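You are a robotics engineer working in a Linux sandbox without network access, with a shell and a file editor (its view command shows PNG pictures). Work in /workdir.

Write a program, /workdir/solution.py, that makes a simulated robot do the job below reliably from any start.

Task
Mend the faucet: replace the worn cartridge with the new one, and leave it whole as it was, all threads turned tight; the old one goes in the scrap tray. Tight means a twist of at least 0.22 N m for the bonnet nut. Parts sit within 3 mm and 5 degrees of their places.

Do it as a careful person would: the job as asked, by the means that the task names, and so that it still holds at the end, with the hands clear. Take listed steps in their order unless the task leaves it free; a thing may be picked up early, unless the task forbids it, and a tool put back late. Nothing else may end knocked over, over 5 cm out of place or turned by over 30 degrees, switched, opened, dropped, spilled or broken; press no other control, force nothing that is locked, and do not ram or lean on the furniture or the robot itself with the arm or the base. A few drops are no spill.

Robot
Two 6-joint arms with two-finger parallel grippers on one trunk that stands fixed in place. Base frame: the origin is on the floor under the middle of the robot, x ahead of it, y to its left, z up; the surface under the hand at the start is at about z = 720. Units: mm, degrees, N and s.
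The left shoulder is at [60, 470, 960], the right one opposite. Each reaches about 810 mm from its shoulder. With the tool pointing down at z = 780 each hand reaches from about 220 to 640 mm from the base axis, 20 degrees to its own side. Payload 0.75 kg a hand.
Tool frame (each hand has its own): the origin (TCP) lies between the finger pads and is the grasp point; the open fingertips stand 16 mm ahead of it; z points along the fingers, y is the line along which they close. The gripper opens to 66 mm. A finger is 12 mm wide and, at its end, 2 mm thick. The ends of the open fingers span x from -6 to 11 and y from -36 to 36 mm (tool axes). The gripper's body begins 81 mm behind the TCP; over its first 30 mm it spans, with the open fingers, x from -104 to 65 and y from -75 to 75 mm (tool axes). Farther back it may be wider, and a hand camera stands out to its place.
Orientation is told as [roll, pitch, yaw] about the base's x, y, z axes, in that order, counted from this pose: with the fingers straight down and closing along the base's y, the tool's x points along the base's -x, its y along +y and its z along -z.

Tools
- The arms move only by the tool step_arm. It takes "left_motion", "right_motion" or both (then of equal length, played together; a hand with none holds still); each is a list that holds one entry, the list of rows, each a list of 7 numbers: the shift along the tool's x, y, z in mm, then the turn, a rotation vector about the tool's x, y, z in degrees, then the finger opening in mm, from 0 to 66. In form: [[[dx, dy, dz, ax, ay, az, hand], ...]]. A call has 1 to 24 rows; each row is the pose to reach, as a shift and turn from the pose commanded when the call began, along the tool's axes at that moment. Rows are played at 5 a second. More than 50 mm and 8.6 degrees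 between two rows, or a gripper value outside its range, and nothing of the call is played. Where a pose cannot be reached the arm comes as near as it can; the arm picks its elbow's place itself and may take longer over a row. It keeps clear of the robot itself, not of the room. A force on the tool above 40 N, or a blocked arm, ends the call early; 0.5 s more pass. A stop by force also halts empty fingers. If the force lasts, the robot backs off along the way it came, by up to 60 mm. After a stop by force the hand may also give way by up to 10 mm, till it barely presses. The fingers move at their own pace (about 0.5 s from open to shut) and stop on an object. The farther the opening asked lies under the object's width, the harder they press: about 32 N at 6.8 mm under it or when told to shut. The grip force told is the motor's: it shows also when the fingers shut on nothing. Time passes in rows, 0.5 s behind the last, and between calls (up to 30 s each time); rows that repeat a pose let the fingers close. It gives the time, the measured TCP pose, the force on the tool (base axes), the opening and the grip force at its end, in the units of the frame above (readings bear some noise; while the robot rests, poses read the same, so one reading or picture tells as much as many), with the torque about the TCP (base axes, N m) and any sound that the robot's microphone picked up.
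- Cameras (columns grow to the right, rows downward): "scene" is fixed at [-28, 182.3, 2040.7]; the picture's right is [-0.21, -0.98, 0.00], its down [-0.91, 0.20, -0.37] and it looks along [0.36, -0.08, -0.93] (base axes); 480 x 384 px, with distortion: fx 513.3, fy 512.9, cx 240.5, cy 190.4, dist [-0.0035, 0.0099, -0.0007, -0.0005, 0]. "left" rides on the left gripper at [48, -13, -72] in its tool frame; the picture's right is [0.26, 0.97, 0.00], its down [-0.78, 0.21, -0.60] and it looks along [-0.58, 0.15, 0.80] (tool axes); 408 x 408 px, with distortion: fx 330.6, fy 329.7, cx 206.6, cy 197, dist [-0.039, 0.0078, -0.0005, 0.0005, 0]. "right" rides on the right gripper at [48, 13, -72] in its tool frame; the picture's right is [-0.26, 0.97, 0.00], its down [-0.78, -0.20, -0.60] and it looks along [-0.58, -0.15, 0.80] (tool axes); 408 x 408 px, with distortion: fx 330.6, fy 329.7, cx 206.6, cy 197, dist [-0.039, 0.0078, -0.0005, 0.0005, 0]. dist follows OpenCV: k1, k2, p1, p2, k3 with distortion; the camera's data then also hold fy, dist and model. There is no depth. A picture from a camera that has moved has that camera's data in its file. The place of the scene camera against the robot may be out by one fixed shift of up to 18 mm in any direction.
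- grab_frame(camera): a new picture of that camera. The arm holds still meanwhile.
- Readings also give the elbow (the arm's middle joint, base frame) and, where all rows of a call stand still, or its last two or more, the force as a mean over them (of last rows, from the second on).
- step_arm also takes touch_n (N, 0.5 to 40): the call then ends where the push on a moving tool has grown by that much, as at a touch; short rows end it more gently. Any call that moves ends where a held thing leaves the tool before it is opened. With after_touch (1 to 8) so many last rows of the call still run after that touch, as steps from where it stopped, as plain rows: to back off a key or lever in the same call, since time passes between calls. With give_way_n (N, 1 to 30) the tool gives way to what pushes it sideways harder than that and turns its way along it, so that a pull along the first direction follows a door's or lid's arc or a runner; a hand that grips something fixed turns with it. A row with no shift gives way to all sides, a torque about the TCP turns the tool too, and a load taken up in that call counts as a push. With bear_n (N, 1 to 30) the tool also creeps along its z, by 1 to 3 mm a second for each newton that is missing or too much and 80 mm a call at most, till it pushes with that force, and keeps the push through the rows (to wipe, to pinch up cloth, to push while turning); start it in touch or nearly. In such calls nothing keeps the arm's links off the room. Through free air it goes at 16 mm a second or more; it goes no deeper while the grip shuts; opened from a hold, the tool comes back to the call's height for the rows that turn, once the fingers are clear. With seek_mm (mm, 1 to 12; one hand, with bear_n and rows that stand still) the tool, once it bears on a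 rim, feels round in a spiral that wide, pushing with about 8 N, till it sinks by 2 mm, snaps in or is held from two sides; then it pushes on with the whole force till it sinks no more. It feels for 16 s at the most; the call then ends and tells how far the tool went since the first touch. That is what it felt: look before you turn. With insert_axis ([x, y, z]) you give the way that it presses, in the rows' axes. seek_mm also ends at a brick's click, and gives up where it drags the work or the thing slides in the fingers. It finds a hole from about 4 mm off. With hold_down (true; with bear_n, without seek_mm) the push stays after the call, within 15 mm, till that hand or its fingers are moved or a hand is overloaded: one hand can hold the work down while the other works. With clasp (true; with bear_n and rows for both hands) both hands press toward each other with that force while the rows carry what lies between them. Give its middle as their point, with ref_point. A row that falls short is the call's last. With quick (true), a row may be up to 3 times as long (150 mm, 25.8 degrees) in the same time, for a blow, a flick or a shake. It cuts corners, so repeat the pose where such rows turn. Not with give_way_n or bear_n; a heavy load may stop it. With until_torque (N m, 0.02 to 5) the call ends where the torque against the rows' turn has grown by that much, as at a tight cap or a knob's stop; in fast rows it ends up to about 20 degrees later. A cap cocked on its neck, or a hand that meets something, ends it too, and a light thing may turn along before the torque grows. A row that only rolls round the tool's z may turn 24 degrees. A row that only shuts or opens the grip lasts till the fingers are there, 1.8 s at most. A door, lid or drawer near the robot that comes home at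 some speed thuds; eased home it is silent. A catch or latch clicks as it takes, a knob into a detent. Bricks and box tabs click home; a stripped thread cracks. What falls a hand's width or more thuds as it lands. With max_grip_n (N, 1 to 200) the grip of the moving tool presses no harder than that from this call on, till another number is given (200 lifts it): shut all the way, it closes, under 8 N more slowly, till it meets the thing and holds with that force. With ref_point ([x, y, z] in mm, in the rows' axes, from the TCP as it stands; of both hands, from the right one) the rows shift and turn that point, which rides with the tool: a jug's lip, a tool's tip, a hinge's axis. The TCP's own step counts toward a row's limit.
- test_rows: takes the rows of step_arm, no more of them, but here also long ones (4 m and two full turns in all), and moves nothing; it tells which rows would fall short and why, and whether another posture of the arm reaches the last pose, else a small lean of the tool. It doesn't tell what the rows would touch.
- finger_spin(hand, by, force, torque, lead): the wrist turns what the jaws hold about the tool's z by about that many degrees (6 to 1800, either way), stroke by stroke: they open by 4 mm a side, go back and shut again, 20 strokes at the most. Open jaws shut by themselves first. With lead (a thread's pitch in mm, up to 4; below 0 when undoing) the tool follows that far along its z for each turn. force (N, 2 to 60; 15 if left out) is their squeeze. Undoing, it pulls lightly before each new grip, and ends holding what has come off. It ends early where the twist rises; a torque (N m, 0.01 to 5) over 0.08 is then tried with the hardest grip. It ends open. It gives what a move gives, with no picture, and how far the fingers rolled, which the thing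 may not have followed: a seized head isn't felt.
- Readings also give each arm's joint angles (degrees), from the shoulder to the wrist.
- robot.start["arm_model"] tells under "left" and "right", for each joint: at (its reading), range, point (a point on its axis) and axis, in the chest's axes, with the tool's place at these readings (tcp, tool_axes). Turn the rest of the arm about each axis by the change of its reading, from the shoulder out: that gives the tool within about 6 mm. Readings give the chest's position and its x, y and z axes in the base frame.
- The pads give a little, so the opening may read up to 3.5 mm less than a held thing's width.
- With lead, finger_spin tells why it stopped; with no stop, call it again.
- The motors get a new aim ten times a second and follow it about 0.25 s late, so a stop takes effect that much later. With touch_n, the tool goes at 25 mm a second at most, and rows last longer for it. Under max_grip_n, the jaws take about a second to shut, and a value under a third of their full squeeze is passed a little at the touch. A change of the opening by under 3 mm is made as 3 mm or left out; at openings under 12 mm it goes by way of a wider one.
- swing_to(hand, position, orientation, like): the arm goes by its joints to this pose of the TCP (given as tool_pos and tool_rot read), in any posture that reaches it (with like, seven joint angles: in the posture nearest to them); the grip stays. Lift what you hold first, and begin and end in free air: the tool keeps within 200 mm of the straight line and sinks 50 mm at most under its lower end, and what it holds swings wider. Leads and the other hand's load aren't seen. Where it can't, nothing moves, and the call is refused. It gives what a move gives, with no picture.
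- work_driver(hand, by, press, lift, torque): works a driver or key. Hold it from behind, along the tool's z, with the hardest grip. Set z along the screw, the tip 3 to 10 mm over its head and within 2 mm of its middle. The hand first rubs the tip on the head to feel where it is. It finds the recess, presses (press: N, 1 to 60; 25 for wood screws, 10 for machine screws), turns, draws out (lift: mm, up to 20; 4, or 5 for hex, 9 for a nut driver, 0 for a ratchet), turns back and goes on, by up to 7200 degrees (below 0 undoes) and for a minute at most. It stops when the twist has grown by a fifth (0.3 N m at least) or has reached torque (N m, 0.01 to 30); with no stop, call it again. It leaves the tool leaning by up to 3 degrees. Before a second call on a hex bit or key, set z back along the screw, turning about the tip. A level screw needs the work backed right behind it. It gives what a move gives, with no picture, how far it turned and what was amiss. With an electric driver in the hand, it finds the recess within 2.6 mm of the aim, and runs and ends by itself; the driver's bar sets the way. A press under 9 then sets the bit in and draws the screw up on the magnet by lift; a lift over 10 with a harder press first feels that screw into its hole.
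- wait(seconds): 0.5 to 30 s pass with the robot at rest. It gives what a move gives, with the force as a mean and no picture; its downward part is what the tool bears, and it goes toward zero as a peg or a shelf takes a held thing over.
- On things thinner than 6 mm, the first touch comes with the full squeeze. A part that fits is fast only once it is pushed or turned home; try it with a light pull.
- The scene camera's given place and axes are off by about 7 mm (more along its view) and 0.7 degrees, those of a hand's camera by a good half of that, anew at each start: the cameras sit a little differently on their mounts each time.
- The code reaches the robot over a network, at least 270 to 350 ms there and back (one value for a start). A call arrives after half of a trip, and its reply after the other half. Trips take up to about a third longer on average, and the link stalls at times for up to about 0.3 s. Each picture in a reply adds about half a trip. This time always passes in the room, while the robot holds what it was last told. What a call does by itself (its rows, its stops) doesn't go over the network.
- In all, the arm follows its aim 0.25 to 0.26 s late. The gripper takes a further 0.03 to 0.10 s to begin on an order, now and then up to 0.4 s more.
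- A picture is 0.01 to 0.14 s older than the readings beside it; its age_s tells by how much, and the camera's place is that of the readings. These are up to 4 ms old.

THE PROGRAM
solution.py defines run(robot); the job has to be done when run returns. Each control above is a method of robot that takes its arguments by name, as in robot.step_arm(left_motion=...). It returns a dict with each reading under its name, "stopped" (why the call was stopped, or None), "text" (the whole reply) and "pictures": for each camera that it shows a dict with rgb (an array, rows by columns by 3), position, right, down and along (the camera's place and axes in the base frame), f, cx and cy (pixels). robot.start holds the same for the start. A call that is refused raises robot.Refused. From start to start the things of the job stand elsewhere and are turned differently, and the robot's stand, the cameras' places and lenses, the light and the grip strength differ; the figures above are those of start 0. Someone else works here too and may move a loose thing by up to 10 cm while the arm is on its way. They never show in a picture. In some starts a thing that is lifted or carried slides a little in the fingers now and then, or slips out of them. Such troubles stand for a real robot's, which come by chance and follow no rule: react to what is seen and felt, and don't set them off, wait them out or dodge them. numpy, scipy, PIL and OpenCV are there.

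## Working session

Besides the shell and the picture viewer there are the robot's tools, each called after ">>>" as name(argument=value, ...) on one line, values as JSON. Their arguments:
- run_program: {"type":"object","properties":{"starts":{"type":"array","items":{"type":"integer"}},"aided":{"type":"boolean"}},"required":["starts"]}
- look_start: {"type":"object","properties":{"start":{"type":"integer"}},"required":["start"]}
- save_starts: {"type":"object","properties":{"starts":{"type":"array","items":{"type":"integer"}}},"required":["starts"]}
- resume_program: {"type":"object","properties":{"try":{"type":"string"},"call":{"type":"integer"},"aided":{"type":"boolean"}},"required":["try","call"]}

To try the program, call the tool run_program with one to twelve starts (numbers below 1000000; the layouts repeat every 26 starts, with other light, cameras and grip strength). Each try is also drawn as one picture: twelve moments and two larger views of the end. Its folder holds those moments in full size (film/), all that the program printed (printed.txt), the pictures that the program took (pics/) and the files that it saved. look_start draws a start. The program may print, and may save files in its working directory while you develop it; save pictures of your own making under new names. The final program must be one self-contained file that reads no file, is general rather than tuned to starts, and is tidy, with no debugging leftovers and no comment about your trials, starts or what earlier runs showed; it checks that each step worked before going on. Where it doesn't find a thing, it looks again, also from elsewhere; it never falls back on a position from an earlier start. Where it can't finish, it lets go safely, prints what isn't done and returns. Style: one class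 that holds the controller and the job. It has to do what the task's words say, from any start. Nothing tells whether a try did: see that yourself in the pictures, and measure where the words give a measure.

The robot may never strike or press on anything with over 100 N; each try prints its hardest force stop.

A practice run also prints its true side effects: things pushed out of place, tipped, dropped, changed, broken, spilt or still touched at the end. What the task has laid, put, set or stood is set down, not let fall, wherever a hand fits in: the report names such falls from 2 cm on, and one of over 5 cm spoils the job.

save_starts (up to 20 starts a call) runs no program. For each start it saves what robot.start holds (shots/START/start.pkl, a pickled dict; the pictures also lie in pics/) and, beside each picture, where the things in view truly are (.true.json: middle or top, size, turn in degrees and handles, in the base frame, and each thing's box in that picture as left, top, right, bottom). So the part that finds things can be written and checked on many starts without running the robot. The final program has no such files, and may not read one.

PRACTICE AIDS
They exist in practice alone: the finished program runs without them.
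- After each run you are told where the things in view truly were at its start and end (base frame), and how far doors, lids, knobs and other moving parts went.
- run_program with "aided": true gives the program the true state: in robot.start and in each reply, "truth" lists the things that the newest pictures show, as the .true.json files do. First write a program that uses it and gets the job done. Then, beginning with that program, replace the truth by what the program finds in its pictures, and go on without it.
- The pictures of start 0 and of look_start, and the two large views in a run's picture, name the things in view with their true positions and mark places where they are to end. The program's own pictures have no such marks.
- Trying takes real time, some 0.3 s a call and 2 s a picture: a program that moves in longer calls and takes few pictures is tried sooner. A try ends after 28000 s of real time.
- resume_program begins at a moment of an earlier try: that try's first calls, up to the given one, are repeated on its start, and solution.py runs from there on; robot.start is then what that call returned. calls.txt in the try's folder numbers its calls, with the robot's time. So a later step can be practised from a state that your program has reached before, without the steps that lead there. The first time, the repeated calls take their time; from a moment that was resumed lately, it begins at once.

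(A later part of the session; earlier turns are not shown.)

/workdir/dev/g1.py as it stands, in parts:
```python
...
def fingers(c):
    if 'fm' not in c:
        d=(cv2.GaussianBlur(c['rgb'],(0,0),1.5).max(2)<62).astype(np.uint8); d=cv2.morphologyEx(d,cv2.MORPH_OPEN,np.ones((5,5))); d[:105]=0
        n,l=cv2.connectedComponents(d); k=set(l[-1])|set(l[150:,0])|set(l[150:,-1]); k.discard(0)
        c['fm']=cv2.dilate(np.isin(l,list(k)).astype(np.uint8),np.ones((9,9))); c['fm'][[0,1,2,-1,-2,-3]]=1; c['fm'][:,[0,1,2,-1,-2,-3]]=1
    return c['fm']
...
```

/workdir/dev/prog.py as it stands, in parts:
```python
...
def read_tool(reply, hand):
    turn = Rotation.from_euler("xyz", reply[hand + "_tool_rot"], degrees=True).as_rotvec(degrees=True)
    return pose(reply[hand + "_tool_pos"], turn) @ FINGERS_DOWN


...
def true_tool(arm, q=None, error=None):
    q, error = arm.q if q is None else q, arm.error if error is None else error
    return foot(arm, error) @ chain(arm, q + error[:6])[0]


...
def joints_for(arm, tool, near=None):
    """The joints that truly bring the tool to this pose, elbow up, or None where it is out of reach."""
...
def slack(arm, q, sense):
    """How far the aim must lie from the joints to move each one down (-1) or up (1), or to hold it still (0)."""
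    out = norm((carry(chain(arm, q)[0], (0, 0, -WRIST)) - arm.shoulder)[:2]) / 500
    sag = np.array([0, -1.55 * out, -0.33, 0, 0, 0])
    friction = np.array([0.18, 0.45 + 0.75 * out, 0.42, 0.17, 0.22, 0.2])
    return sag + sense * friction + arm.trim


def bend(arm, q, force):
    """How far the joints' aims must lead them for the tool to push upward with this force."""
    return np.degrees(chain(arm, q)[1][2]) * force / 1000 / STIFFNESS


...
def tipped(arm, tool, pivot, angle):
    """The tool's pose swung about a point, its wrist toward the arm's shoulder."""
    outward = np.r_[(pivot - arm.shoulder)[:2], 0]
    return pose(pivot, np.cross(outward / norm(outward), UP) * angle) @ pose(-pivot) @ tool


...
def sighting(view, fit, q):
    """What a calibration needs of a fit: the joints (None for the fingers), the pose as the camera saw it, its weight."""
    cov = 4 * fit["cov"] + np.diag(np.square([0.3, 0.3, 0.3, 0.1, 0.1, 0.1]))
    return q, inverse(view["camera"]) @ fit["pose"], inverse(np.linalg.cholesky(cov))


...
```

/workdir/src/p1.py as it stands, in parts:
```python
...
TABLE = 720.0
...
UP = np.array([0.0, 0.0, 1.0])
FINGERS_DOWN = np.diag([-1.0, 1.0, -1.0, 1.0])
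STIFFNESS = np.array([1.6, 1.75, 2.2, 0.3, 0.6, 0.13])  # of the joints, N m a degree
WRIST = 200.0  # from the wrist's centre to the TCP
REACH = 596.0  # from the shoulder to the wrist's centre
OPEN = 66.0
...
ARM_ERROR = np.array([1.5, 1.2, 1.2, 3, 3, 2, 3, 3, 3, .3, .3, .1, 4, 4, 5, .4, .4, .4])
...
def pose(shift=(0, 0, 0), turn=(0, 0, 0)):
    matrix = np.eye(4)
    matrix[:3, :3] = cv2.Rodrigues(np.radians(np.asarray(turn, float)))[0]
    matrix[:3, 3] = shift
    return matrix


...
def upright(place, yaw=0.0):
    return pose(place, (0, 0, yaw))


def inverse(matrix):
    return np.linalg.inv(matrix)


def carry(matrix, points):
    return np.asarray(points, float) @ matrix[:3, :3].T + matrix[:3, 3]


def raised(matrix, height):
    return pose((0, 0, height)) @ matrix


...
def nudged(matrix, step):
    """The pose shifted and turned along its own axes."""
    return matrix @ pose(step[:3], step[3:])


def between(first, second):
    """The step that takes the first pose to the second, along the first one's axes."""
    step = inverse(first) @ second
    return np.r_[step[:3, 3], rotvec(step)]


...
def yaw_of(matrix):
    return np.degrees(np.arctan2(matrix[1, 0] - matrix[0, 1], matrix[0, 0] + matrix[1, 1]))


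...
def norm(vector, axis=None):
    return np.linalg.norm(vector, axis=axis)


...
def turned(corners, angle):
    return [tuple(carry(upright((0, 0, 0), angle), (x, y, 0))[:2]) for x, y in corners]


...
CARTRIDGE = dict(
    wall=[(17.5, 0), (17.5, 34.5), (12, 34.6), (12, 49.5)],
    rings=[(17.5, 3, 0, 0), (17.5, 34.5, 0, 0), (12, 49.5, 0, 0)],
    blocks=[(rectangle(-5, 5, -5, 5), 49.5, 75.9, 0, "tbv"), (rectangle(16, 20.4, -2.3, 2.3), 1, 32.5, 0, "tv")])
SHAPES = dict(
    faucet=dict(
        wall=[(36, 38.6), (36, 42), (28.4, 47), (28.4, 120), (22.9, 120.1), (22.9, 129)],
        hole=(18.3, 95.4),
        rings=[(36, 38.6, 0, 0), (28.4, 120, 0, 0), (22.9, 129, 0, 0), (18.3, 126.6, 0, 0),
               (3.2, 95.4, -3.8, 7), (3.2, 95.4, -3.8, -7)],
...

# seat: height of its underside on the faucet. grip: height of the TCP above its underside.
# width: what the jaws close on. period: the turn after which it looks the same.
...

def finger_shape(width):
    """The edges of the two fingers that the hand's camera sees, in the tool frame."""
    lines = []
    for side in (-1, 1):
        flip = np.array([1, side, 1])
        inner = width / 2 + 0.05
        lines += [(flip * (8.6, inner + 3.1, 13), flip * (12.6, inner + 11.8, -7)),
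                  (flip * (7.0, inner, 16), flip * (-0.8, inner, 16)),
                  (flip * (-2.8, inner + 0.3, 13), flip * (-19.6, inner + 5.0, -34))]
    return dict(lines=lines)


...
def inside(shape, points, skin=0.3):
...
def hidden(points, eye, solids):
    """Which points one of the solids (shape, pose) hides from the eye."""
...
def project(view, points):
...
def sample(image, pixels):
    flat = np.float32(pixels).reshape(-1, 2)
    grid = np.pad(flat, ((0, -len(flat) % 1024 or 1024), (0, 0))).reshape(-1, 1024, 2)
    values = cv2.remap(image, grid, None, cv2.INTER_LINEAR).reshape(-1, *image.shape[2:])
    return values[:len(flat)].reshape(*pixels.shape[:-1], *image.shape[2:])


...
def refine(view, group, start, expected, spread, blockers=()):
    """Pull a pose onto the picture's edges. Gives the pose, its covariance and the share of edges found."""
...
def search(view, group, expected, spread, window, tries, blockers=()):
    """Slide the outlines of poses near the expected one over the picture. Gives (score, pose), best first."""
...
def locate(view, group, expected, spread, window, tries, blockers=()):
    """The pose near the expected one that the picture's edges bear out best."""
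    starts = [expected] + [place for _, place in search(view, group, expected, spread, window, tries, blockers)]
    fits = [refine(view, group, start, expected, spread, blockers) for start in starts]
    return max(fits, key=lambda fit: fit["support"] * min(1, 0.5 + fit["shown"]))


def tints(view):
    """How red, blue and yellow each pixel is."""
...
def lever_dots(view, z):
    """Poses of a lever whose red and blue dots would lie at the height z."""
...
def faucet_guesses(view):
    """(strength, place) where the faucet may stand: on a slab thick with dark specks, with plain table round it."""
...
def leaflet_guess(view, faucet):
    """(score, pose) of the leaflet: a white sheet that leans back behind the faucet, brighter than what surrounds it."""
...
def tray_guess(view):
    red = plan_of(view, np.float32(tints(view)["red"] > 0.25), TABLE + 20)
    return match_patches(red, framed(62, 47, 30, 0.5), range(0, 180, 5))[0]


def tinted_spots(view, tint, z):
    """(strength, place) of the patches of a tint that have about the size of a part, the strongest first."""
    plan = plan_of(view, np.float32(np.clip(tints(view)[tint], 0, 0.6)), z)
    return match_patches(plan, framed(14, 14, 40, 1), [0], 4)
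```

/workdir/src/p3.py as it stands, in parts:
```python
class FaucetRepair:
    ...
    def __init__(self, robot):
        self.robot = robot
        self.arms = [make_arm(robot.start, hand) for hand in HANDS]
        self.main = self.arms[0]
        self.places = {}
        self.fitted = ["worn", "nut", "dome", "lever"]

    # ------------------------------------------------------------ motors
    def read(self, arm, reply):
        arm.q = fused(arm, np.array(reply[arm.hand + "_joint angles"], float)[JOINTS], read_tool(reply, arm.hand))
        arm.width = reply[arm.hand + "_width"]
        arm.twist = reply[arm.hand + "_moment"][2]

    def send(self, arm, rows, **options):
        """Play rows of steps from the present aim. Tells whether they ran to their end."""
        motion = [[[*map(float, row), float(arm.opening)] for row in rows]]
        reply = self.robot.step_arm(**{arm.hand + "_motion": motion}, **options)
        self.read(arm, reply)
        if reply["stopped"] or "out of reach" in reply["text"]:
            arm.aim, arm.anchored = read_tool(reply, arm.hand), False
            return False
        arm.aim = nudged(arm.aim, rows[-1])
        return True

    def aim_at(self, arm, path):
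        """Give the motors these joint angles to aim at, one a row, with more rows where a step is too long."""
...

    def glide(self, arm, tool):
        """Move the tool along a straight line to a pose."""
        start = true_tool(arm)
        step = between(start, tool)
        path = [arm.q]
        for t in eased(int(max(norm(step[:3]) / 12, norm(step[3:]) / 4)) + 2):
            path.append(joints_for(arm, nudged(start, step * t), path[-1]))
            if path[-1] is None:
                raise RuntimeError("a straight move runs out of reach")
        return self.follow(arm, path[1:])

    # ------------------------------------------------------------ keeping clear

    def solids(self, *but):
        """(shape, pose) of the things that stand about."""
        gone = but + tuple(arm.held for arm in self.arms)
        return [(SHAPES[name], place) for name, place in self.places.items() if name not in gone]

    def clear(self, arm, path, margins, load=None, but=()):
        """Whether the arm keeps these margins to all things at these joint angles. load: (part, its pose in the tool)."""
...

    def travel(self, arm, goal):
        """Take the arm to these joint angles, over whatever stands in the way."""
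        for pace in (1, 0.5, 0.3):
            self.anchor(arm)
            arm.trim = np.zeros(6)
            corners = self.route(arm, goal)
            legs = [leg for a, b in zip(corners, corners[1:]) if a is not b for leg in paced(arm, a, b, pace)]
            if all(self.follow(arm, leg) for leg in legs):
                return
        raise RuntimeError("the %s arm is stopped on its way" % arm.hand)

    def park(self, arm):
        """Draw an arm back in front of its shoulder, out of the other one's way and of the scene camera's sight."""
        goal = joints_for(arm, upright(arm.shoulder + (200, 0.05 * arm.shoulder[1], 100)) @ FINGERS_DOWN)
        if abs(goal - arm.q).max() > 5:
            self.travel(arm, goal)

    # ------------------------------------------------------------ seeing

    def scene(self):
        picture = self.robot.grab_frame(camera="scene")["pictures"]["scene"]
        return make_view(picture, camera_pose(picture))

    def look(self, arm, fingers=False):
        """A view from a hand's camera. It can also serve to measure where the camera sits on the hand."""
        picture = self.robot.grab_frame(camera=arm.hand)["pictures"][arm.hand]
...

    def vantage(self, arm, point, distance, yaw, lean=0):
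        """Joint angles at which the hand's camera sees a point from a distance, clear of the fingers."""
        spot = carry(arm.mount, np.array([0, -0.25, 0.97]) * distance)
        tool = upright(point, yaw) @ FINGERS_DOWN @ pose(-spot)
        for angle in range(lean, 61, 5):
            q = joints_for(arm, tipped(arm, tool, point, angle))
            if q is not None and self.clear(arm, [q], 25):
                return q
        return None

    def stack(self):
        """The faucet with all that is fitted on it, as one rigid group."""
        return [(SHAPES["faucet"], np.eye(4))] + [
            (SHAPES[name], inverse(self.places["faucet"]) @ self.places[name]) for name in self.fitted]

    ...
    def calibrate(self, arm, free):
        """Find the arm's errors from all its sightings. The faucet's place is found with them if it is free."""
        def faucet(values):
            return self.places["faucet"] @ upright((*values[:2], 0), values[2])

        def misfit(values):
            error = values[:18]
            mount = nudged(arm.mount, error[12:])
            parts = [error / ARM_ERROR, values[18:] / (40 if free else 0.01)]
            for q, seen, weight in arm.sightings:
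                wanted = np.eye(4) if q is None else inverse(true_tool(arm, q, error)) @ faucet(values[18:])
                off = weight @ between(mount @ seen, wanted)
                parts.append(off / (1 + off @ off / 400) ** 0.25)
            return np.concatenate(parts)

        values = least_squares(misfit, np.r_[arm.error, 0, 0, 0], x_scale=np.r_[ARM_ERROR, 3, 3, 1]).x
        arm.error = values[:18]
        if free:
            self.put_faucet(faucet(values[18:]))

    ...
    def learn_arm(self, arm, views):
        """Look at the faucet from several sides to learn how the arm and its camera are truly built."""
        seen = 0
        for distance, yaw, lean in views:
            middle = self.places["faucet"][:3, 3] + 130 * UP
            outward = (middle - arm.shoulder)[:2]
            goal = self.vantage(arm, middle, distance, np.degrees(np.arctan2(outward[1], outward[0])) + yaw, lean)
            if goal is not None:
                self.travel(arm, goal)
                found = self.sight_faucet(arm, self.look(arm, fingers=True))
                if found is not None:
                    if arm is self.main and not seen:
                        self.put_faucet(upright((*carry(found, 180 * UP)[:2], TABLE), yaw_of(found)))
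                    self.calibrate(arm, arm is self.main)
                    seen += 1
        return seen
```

```bash
cd /workdir; python - <<'E'
s=open('src/p1.py').read()
a=s.index('# seat: height'); b=s.index('def finger_shape')
s=s[:a]+'''# seat: height of its underside on the faucet. entry: how far above the seat it first meets its fit.
# grip: height of the TCP above its underside. width: what the jaws close on.
# turns: how the hand may be turned on it, the best first. vague: how little its own turn is known.
PARTS = dict(
    lever=dict(seat=153.0, entry=17.5, grip=21.0, width=43.6, vague=8,
               turns=(0, 25, -25, 180, 155, -155, 50, -50, 130, -130)),
    dome=dict(seat=120.0, entry=12.5, grip=25.0, width=56.8, vague=0.01, turns=sorted(range(-160, 181, 20), key=abs)),
    nut=dict(seat=121.0, entry=11.0, grip=21.0, width=51.0, vague=17, turns=sorted(range(-160, 181, 20), key=abs)),
    worn=dict(seat=94.5, entry=34.5, grip=69.0, width=10.0, vague=25, turns=(0, 90, -90, 180)),
    new=dict(seat=94.5, entry=34.5, grip=69.0, width=10.0, vague=25, turns=(0, 90, -90, 180)))
ROUND = ("dome", "nut")
CARTRIDGES = ("worn", "new")


'''+s[b:]
s=s.replace("FINGERS_DOWN = np.diag([-1.0, 1.0, -1.0, 1.0])\n","FINGERS_DOWN = np.diag([-1.0, 1.0, -1.0, 1.0])\nALONE = np.eye(4)\n")
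s+='''

def tint_share(view, tint, points):
    """The share of these points, as far as the view shows them, that have a tint; None if it shows too few."""
    pixels = project(view, points)
    shown = sample(view["free"], pixels) > 0.9
    return float(np.mean(sample(np.float32(tints(view)[tint]), pixels)[shown] > 0.2)) if shown.sum() > 3 else None


def keyed(view, place, blockers):
    """Of the four turns that a cartridge's square stem allows, the one that its red rib bears out."""
    rib = [(20.4, y, z) for y in (-1, 1) for z in range(6, 33, 5)] + [(x, y, 32.5) for x in (18.5, 19.5) for y in (-1, 0, 1)]
    scores = []
    for turn in (0, 90, 180, 270):
        turned_place = place @ pose(turn=turn * UP)
        points = carry(turned_place, rib)
        points = points[~hidden(points, view["camera"][:3, 3], [(CARTRIDGE, turned_place), *blockers])]
        share = tint_share(view, "red", points) if len(points) else None
        scores.append((0.3 if share is None else share - 0.1 / len(points), turned_place))
    return max(scores, key=lambda item: item[0])


def looks_right(view, name, place):
    """Whether a thing at this pose has the colour that it should have."""
    tint, radius, z = dict(new=("blue", 15, 34.5), worn=("blue", 15, 34.5), nut=("yellow", 16, 22.4),
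                           dome=("yellow", 19, 31), lever=("yellow", 12, 29), tray=("red", 40, 4))[name]
    share = tint_share(view, tint, carry(place, [(*turned([(radius, 0)], a)[0], z) for a in range(0, 360, 15)]))
    return share is None or (share > 0.4) == (name in ("new", "nut", "tray"))


def find_part(view, name, expected, spread, window, blockers):
    """The fit of a thing near its expected pose, or None."""
    group = [(SHAPES[name], ALONE)]
    fit = locate(view, group, expected, np.array(spread, float), window, 40, blockers)
    if name in CARTRIDGES:
        key, place = keyed(view, fit["pose"], blockers)
        fit = dict(refine(view, group, place, place, np.array(spread, float), blockers), key=key)
    return fit if fit["support"] > 0.45 and fit["shown"] > 0.3 and looks_right(view, name, fit["pose"]) else None


def standing_guesses(view, name, around, blockers):
    """Poses at which a thing may stand on the table about a place, the likeliest first."""
    if name == "lever":
        return lever_dots(view, TABLE + 28.8)[:3]
    if name == "tray":
        return [tray_guess(view)[1]]
    found = []
    for x, y in itertools.product(range(-160, 161, 40), repeat=2):
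        spot = np.array([around[0] + x, around[1] + y, TABLE])
        distance = norm(spot - view["camera"][:3, 3])
        if sample(view["free"], project(view, spot + [[0, 0, 25]]))[0] > 0.5:
            found += search(view, [(SHAPES[name], ALONE)], upright(spot), np.array([0, 0, 0, 0, 0, PARTS[name]["vague"]]),
                            int(24 * view["focus"][0] / distance), 6, blockers)[:1]
    found = [(score, place) for score, place in found if looks_right(view, name, place)]
    return [upright((*place[:2, 3], TABLE), yaw_of(place)) for _, place in sorted(found, key=lambda item: -item[0])[:4]]


def grasps(name, tilts):
    """Poses of the tool in a part's frame, the best first."""
    return [upright((PARTS[name]["grip"] - 10) * UP, turn) @ pose(turn=(0, tilt, 0)) @ pose(10 * UP, (180, 0, 0))
            for tilt in tilts for turn in PARTS[name]["turns"]]
'''
open('src/p1.py','w').write(s)

s=open('src/p3.py').read()
s=s.replace('''        self.places = {}
        self.fitted = ["worn", "nut", "dome", "lever"]
''','''        self.places = dict(table=pose(TABLE * UP), trunk=ALONE)
        self.fitted = ["worn", "nut", "dome", "lever"]
        self.done = 0
''')
s=s.replace('''        arm.twist = reply[arm.hand + "_moment"][2]
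''','''        arm.twist = reply[arm.hand + "_moment"][2]
''')
s=s.replace('''        if reply["stopped"] or "out of reach" in reply["text"]:
            arm.aim, arm.anchored = read_tool(reply, arm.hand), False
            return False
        arm.aim = nudged(arm.aim, rows[-1])
        return True
''','''        whole = not reply["stopped"] and "out of reach" not in reply["text"]
        arm.aim = nudged(arm.aim, rows[-1]) if whole else read_tool(reply, arm.hand)
        arm.anchored &= whole
        if arm.held and arm.width < PARTS[arm.held]["width"] - 7:
            self.lose(arm)
        return whole

    def lose(self, arm):
        name, arm.held = arm.held, None
        if name not in self.fitted:
            self.places[name] = upright((*true_tool(arm)[:2, 3], TABLE))
        raise RuntimeError("the %s has slipped out of the fingers" % NAMES[name])
''')
a=s.index('    def glide('); b=s.index('    # ------------------------------------------------------------ keeping clear')
s=s[:b]+'''    def bear(self, arm, tool, most):
        """Work straight up or down to a pose, pushing harder while something resists. Gives the way that is left."""
        way, force, stride = np.sign(tool[2, 3] - true_tool(arm)[2, 3]), 0.0, 5.0
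        left = way * (tool[2, 3] - true_tool(arm)[2, 3])
        for _ in range(40):
            step = min(left, stride)
            q = joints_for(arm, raised(tool, way * (step - left)), arm.q)
            if q is None or left < 1:
                break
            lead = bend(arm, q, way * force)
            aim = q + lead + slack(arm, q, np.clip((q + lead - arm.q) / 0.15, -1, 1))
            whole = self.aim_at(arm, [aim] * 2)
            before, left = left, way * (tool[2, 3] - true_tool(arm)[2, 3])
            stride = 5.0 if before - left > 0.35 * step else 2.5
            if not whole or (stride < 5 and force >= most):
                break
            if stride < 5:
                force = min(most, force + 2 + force / 6)
        self.relax(arm)
        return left

    def relax(self, arm):
        self.aim_at(arm, [arm.q + slack(arm, arm.q, 0)])

    def roll(self, arm, angle, rate, **options):
        """Turn the tool about its own axis, clockwise from above, by so many degrees a row."""
        count = int(abs(angle) / rate) + 1
        return self.send(arm, [(0, 0, 0, 0, 0, angle * k / count) for k in range(1, count + 1)], **options)

    def room(self, arm, way):
        """How far the wrist can still roll clockwise (way 1) or back (way -1)."""
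        way *= np.sign(arm.axes[5] @ arm.home[:3, 2])
        return way * (arm.limits[int(way > 0), 5] - arm.q[5]) - 9

    def set_jaws(self, arm, opening, **options):
        arm.opening = opening
        self.send(arm, [np.zeros(6)] * 2, **options)

    def grip(self, arm, name):
        """Shut the jaws on a part and make sure that they have it."""
        self.set_jaws(arm, 0)
        if not -4.5 < arm.width - PARTS[name]["width"] < 2.5:
            raise RuntimeError("the fingers have missed the " + NAMES[name])
        arm.held, arm.hold = name, inverse(true_tool(arm)) @ self.places[name]
        arm.hold[1, 3] = 0

    def let_go(self, arm):
        if arm.held and arm.held not in self.fitted:
            self.places[arm.held] = true_tool(arm) @ arm.hold
        arm.held = None
        self.set_jaws(arm, OPEN)

'''+s[b:]
s=s.replace('''    def travel(self, arm, goal):
        """Take the arm to these joint angles, over whatever stands in the way."""
''','''    def travel(self, arm, goal):
        """Take the arm to these joint angles, over whatever stands in the way, with the other one drawn back."""
        for other in self.arms:
            if other is not arm and not np.allclose(goal, self.berth(arm)):
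                self.park(other)
''')
a=s.index('    def park('); b=s.index('    # ------------------------------------------------------------ seeing')
s=s[:a]+'''    def berth(self, arm):
        """The joints that draw an arm back in front of its shoulder, out of the way and out of the picture."""
        return joints_for(arm, upright(arm.shoulder + (200, 0.05 * arm.shoulder[1], 100)) @ FINGERS_DOWN)

    def park(self, arm):
        if abs(self.berth(arm) - arm.q).max() > 8:
            self.travel(arm, self.berth(arm))

'''+s[b:]
s=s.replace('''    def vantage(self, arm, point, distance, yaw, lean=0):
        """Joint angles at which the hand's camera sees a point from a distance, clear of the fingers."""
        spot = carry(arm.mount, np.array([0, -0.25, 0.97]) * distance)
        tool = upright(point, yaw) @ FINGERS_DOWN @ pose(-spot)
        for angle in range(lean, 61, 5):
            q = joints_for(arm, tipped(arm, tool, point, angle))
            if q is not None and self.clear(arm, [q], 25):
                return q
        return None
''','''    def face(self, arm, point, distance, side, lean=0):
        """Bring a hand's camera to where it sees a point from a distance and a side. Tells whether it can."""
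        spot, outward = carry(arm.mount, np.array([0, -0.25, 0.97]) * distance), point - arm.shoulder
        tool = upright(point, np.degrees(np.arctan2(outward[1], outward[0])) + side) @ FINGERS_DOWN @ pose(-spot)
        for angle in range(lean, 61, 5):
            q = joints_for(arm, tipped(arm, tool, point, angle))
            if q is not None and self.clear(arm, [q], 25):
                self.travel(arm, q)
                return True
        return False
''')
a=s.index('    def stack(');
s=s[:a]
open('src/p3.py','w').write(s)
s=open('src/p1.py').read()
s=s.replace('ROUND = (','''NAMES = dict(lever="lever", dome="dome", nut="bonnet nut", worn="worn cartridge", new="new cartridge", tray="scrap tray")
ROUND = (''')
open('src/p1.py','w').write(s)
E
cat > src/p4.py <<'E'
    def seat(self, name):
        return raised(self.places["faucet"], PARTS[name]["seat"])

    def put_faucet(self, place):
        self.places["faucet"] = place
        self.places.update({name: self.seat(name) for name in self.fitted})

    def calibrate(self, arm, free=False):
        """Find the arm's errors from all its sightings. The faucet's place is found with them if it is free."""
        def faucet(values):
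            return self.places["faucet"] @ upright((*values[:2], 0), values[2])

        def misfit(values):
            error = values[:18]
            mount = nudged(arm.mount, error[12:])
            parts = [error / ARM_ERROR, values[18:] / (40 if free else 0.01)]
            for q, seen, weight in arm.sightings:
                wanted = ALONE if q is None else inverse(true_tool(arm, q, error)) @ faucet(values[18:])
                off = weight @ between(mount @ seen, wanted if q is None else raised_along(wanted, RIM))
                parts.append(off / (1 + off @ off / 400) ** 0.25)
            return np.concatenate(parts)

        values = least_squares(misfit, np.r_[arm.error, 0, 0, 0], x_scale=np.r_[ARM_ERROR, 3, 3, 1]).x
        arm.error = values[:18]
        if free:
            self.put_faucet(faucet(values[18:]))

    def sight_faucet(self, arm, view):
        """Find the faucet in a view by the lever's dots and its outline, and note it for the arm's calibration."""
        group = [(SHAPES["faucet"], pose(-RIM * UP))]
        group += [(SHAPES[name], pose((PARTS[name]["seat"] - RIM) * UP)) for name in self.fitted if name != "nut"]
        blockers = [(SHAPES["nut"], self.seat("nut"))] if self.fitted[-1:] == ["nut"] else []
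        known = sum(q is not None for q, _, _ in arm.sightings)
        guesses = [raised(self.places["faucet"], RIM)] if known else []
        if "lever" in self.fitted:
            top = PARTS["lever"]["seat"]
            guesses += [raised(lever, RIM - top) for lever in lever_dots(view, TABLE + top + 28.8)[:2]]
        for guess in guesses:
            spread = np.array([8, 8, 8, 3.5, 3.5, 4])
            fit = locate(view, group, guess, spread / (1 + known), 16, 400 // (1 + known), blockers)
            if fit["support"] > 0.45 and fit["shown"] > 0.4:
                fit = refine(view, group, fit["pose"], fit["pose"], 3 * spread, blockers)
                arm.sightings.append(sighting(view, fit, arm.q))
                return fit["pose"]
        return None

    def learn_arm(self, arm, views):
        """Look at the faucet from several sides to learn how the arm and its camera are truly built."""
        seen = 0
        for view in views:
            if self.face(arm, self.places["faucet"][:3, 3] + RIM * UP, *view):
                if self.sight_faucet(arm, self.look(arm, fingers=True)) is not None:
                    self.calibrate(arm, arm is self.main)
                    seen += 1
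        if seen < 2 or all(q is not None for q, _, _ in arm.sightings):
            raise RuntimeError("the %s hand's camera does not see enough of the faucet" % arm.hand)

    def find_faucet(self, scene):
        """Look from high up where the scene suggests the faucet, till a hand's camera sees it."""
        guesses = [place for _, place in faucet_guesses(scene)
                   if min(norm((place[:3, 3] - arm.shoulder)[:2]) for arm in self.arms) < REACH + 40]
        for place, (distance, side) in itertools.product(guesses, ((280, 0), (300, 60), (300, -60))):
            self.put_faucet(place)
            self.main = arm = min(self.arms, key=lambda arm: norm(place[:3, 3] - arm.shoulder))
            if self.face(arm, place[:3, 3] + RIM * UP, distance, side):
                rim = self.sight_faucet(arm, self.look(arm, fingers=True))
                if rim is not None:
                    self.put_faucet(upright((*rim[:2, 3], TABLE), yaw_of(rim)))
                    self.calibrate(arm, True)
                    return
        raise RuntimeError("the faucet is not to be seen")

    def survey(self):
        """Find the things, and calibrate both arms on the faucet."""
        for arm in self.arms:
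            self.park(arm)
        scene = self.scene()
        self.find_faucet(scene)
        score, leaflet = leaflet_guess(scene, self.places["faucet"])
        if score > 0.4:
            self.places["leaflet"] = leaflet
        self.places.update(tray=tray_guess(scene)[1], new=tinted_spots(scene, "blue", TABLE + 25)[0][1])
        self.learn_arm(self.main, ((220, 80), (220, -80), (260, 0, 20), (190, 0)))
        helper, = (arm for arm in self.arms if arm is not self.main)
        self.learn_arm(helper, ((260, 0, 20), (220, 70, 20), (220, -70, 20), (200, 0, 20)))

    def sight(self, arm, name):
        """Look for a loose thing from where the arm is, and note its place. Tells whether it is seen."""
        view, expected = self.look(arm), self.places[name]
        blockers = [(SHAPES[other], self.places[other]) for other in ["faucet", *self.fitted]]
        if arm.held:
            blockers.append((SHAPES[arm.held], true_tool(arm) @ arm.hold))
        spread = (6, 6, 1.5, 0.5, 0.5, PARTS[name]["vague"] if name in PARTS else 5)
        fit = find_part(view, name, upright((*expected[:2, 3], TABLE), yaw_of(expected)), spread, 20, blockers)
        if fit is None or fit["support"] < 0.6:
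            fits = [find_part(view, name, guess, spread, 12, blockers)
                    for guess in standing_guesses(view, name, expected[:2, 3], blockers)]
            fit = max(filter(None, fits + [fit]), key=lambda fit: fit["support"], default=None)
        if fit:
            self.places[name] = upright(fit["pose"][:3, 3], yaw_of(fit["pose"]))
        return fit is not None

    def find(self, arm, name):
        """Look for a loose thing from where the arm is, then from higher up and from other sides."""
        if self.sight(arm, name):
            return
        for distance, side in ((300, 0), (340, 80), (340, -80)):
            if self.face(arm, self.places[name][:3, 3], distance, side) and self.sight(arm, name):
                return
        raise RuntimeError("the %s is not to be seen" % NAMES[name])

    def check_hold(self, arm):
        """See how the held part lies in the fingers."""
        view = self.look(arm)
        tool = true_tool(arm)
        fit = find_part(view, arm.held, tool @ arm.hold, (2.5, 2.5, 2.5, 3, 3, 3), 16, [])
        if fit is None:
            raise RuntimeError("the %s is not seen in the fingers" % NAMES[arm.held])
        arm.hold = inverse(tool) @ fit["pose"]

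    # ------------------------------------------------------------ planning

    def stance(self, arm, name, place, hold, loaded):
        """The joints for hovering over a part's place, or None if the hand can't get down there with this hold."""
        tool, on_faucet = place @ inverse(hold), place[2, 3] > TABLE + 80
        path = [joints_for(arm, tool)]
        for height in (10, 30, 50):
            path.append(None if path[-1] is None else joints_for(arm, raised(tool, height), path[-1]))
        if path[-1] is None:
            return None
        but = (name, "faucet", *self.fitted) if on_faucet else (name, "table")
        if not self.clear(arm, path, 7, (name, hold) if loaded else None, but):
            return None
        if on_faucet:
            height = max(30, 182 - PARTS[name]["seat"]) if name not in CARTRIDGES else 47
            return joints_for(arm, raised(tool, height), path[-1])
        return path[-1]

    def free_spots(self, arm, name):
        """Poses on the table near the faucet with room all round, the handiest for an arm first."""
        faucet = self.places["faucet"]
        spots = carry(faucet, [(x, y, 0) for x in range(-150, 151, 25) for y in range(-325, 326, 25)])
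        for shape, place in self.solids(name, "table"):
            columns = carry(inverse(place), spots[:, None] + np.outer((10, 40, 80), UP))
            spots = spots[~inside(shape, columns, -55).any(1)]
        cost = norm(spots - faucet[:3, 3], 1) + 2 * abs(norm((spots - arm.shoulder)[:, :2], 1) - 400).clip(60)
        for other in ("lever", "dome", "nut", "new", "worn", "tray"):
            if other != name and other in self.places and other not in self.fitted:
                cost += 3 * ((110 if other in ROUND else 170) - norm(spots - self.places[other][:3, 3], 1)).clip(0)
        return spots[np.argsort(cost)]

    def goals(self, arm, name, goal, hold):
        """The poses at which a part would be where it should, the best first."""
        turns = (0, 30, -30, 60, -60, 90, -90, 120, -120, 150, -150, 180)
        if goal == "faucet":
            return [self.seat(name) @ pose(turn=(yaw_of(hold @ FINGERS_DOWN) + 180 + turn) * UP) for turn in turns
                    ] if name in ROUND else [self.seat(name)]
        if goal == "tray":
            spots = carry(self.places["tray"], [(x, y, 4) for y in (0, -12, 12) for x in (0, -26, 26)])
        else:
            spots = self.free_spots(arm, name) if goal == "table" else [goal]
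        poses = []
        for spot in spots[:40]:
            outward = np.degrees(np.arctan2(*(spot - arm.shoulder)[1::-1]))
            poses += [upright(spot, outward + yaw_of(hold @ FINGERS_DOWN) + turn) for turn in turns]
        return poses

    def landing(self, arm, name, goal, hold):
        """(pose, joints for hovering) at which an arm can put a part held like this, or None."""
        for place in self.goals(arm, name, goal, hold):
            hover = self.stance(arm, name, place, hold, True)
            if hover is not None:
                return place, hover
        return None

    def direct_way(self, name, start, goal):
        """(arm, hold, joints for hovering) with which one arm takes a part from a pose to its goal, or None."""
        exact = start[2, 3] > TABLE + 80 or (isinstance(goal, str) and goal == "faucet")
        arms = [self.main] if exact else sorted(self.arms, key=lambda arm: norm(start[:3, 3] - arm.shoulder))
        choices = grasps(name, (0,) if exact else (0, 12, -12, 24, -24, 36, -36, 48, -48))
        if exact and name in CARTRIDGES:
            choices = choices[:1]
        for grasp, arm in itertools.product(choices, arms):
            hover = self.stance(arm, name, start, inverse(grasp), False)
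            if hover is not None and self.landing(arm, name, goal, inverse(grasp)):
                return arm, inverse(grasp), hover
        return None

    def plan(self, name, goal):
        """(arm, hold, joints for hovering, where to put it) for the next move of a part toward its goal."""
        start = self.places[name]
        way = self.direct_way(name, start, goal)
        if way:
            return (*way, goal)
        for spot in sorted(self.free_spots(self.main, name)[:150], key=lambda spot: max(
                norm(spot - arm.shoulder) for arm in self.arms)):
            way = self.direct_way(name, start, spot)
            if way and self.direct_way(name, self.landing(way[0], name, spot, way[1])[0], goal):
                return (*way, spot)
        raise RuntimeError("neither arm can bring the %s to the %s" % (NAMES[name], goal))
E
```

```text
(no output)
```

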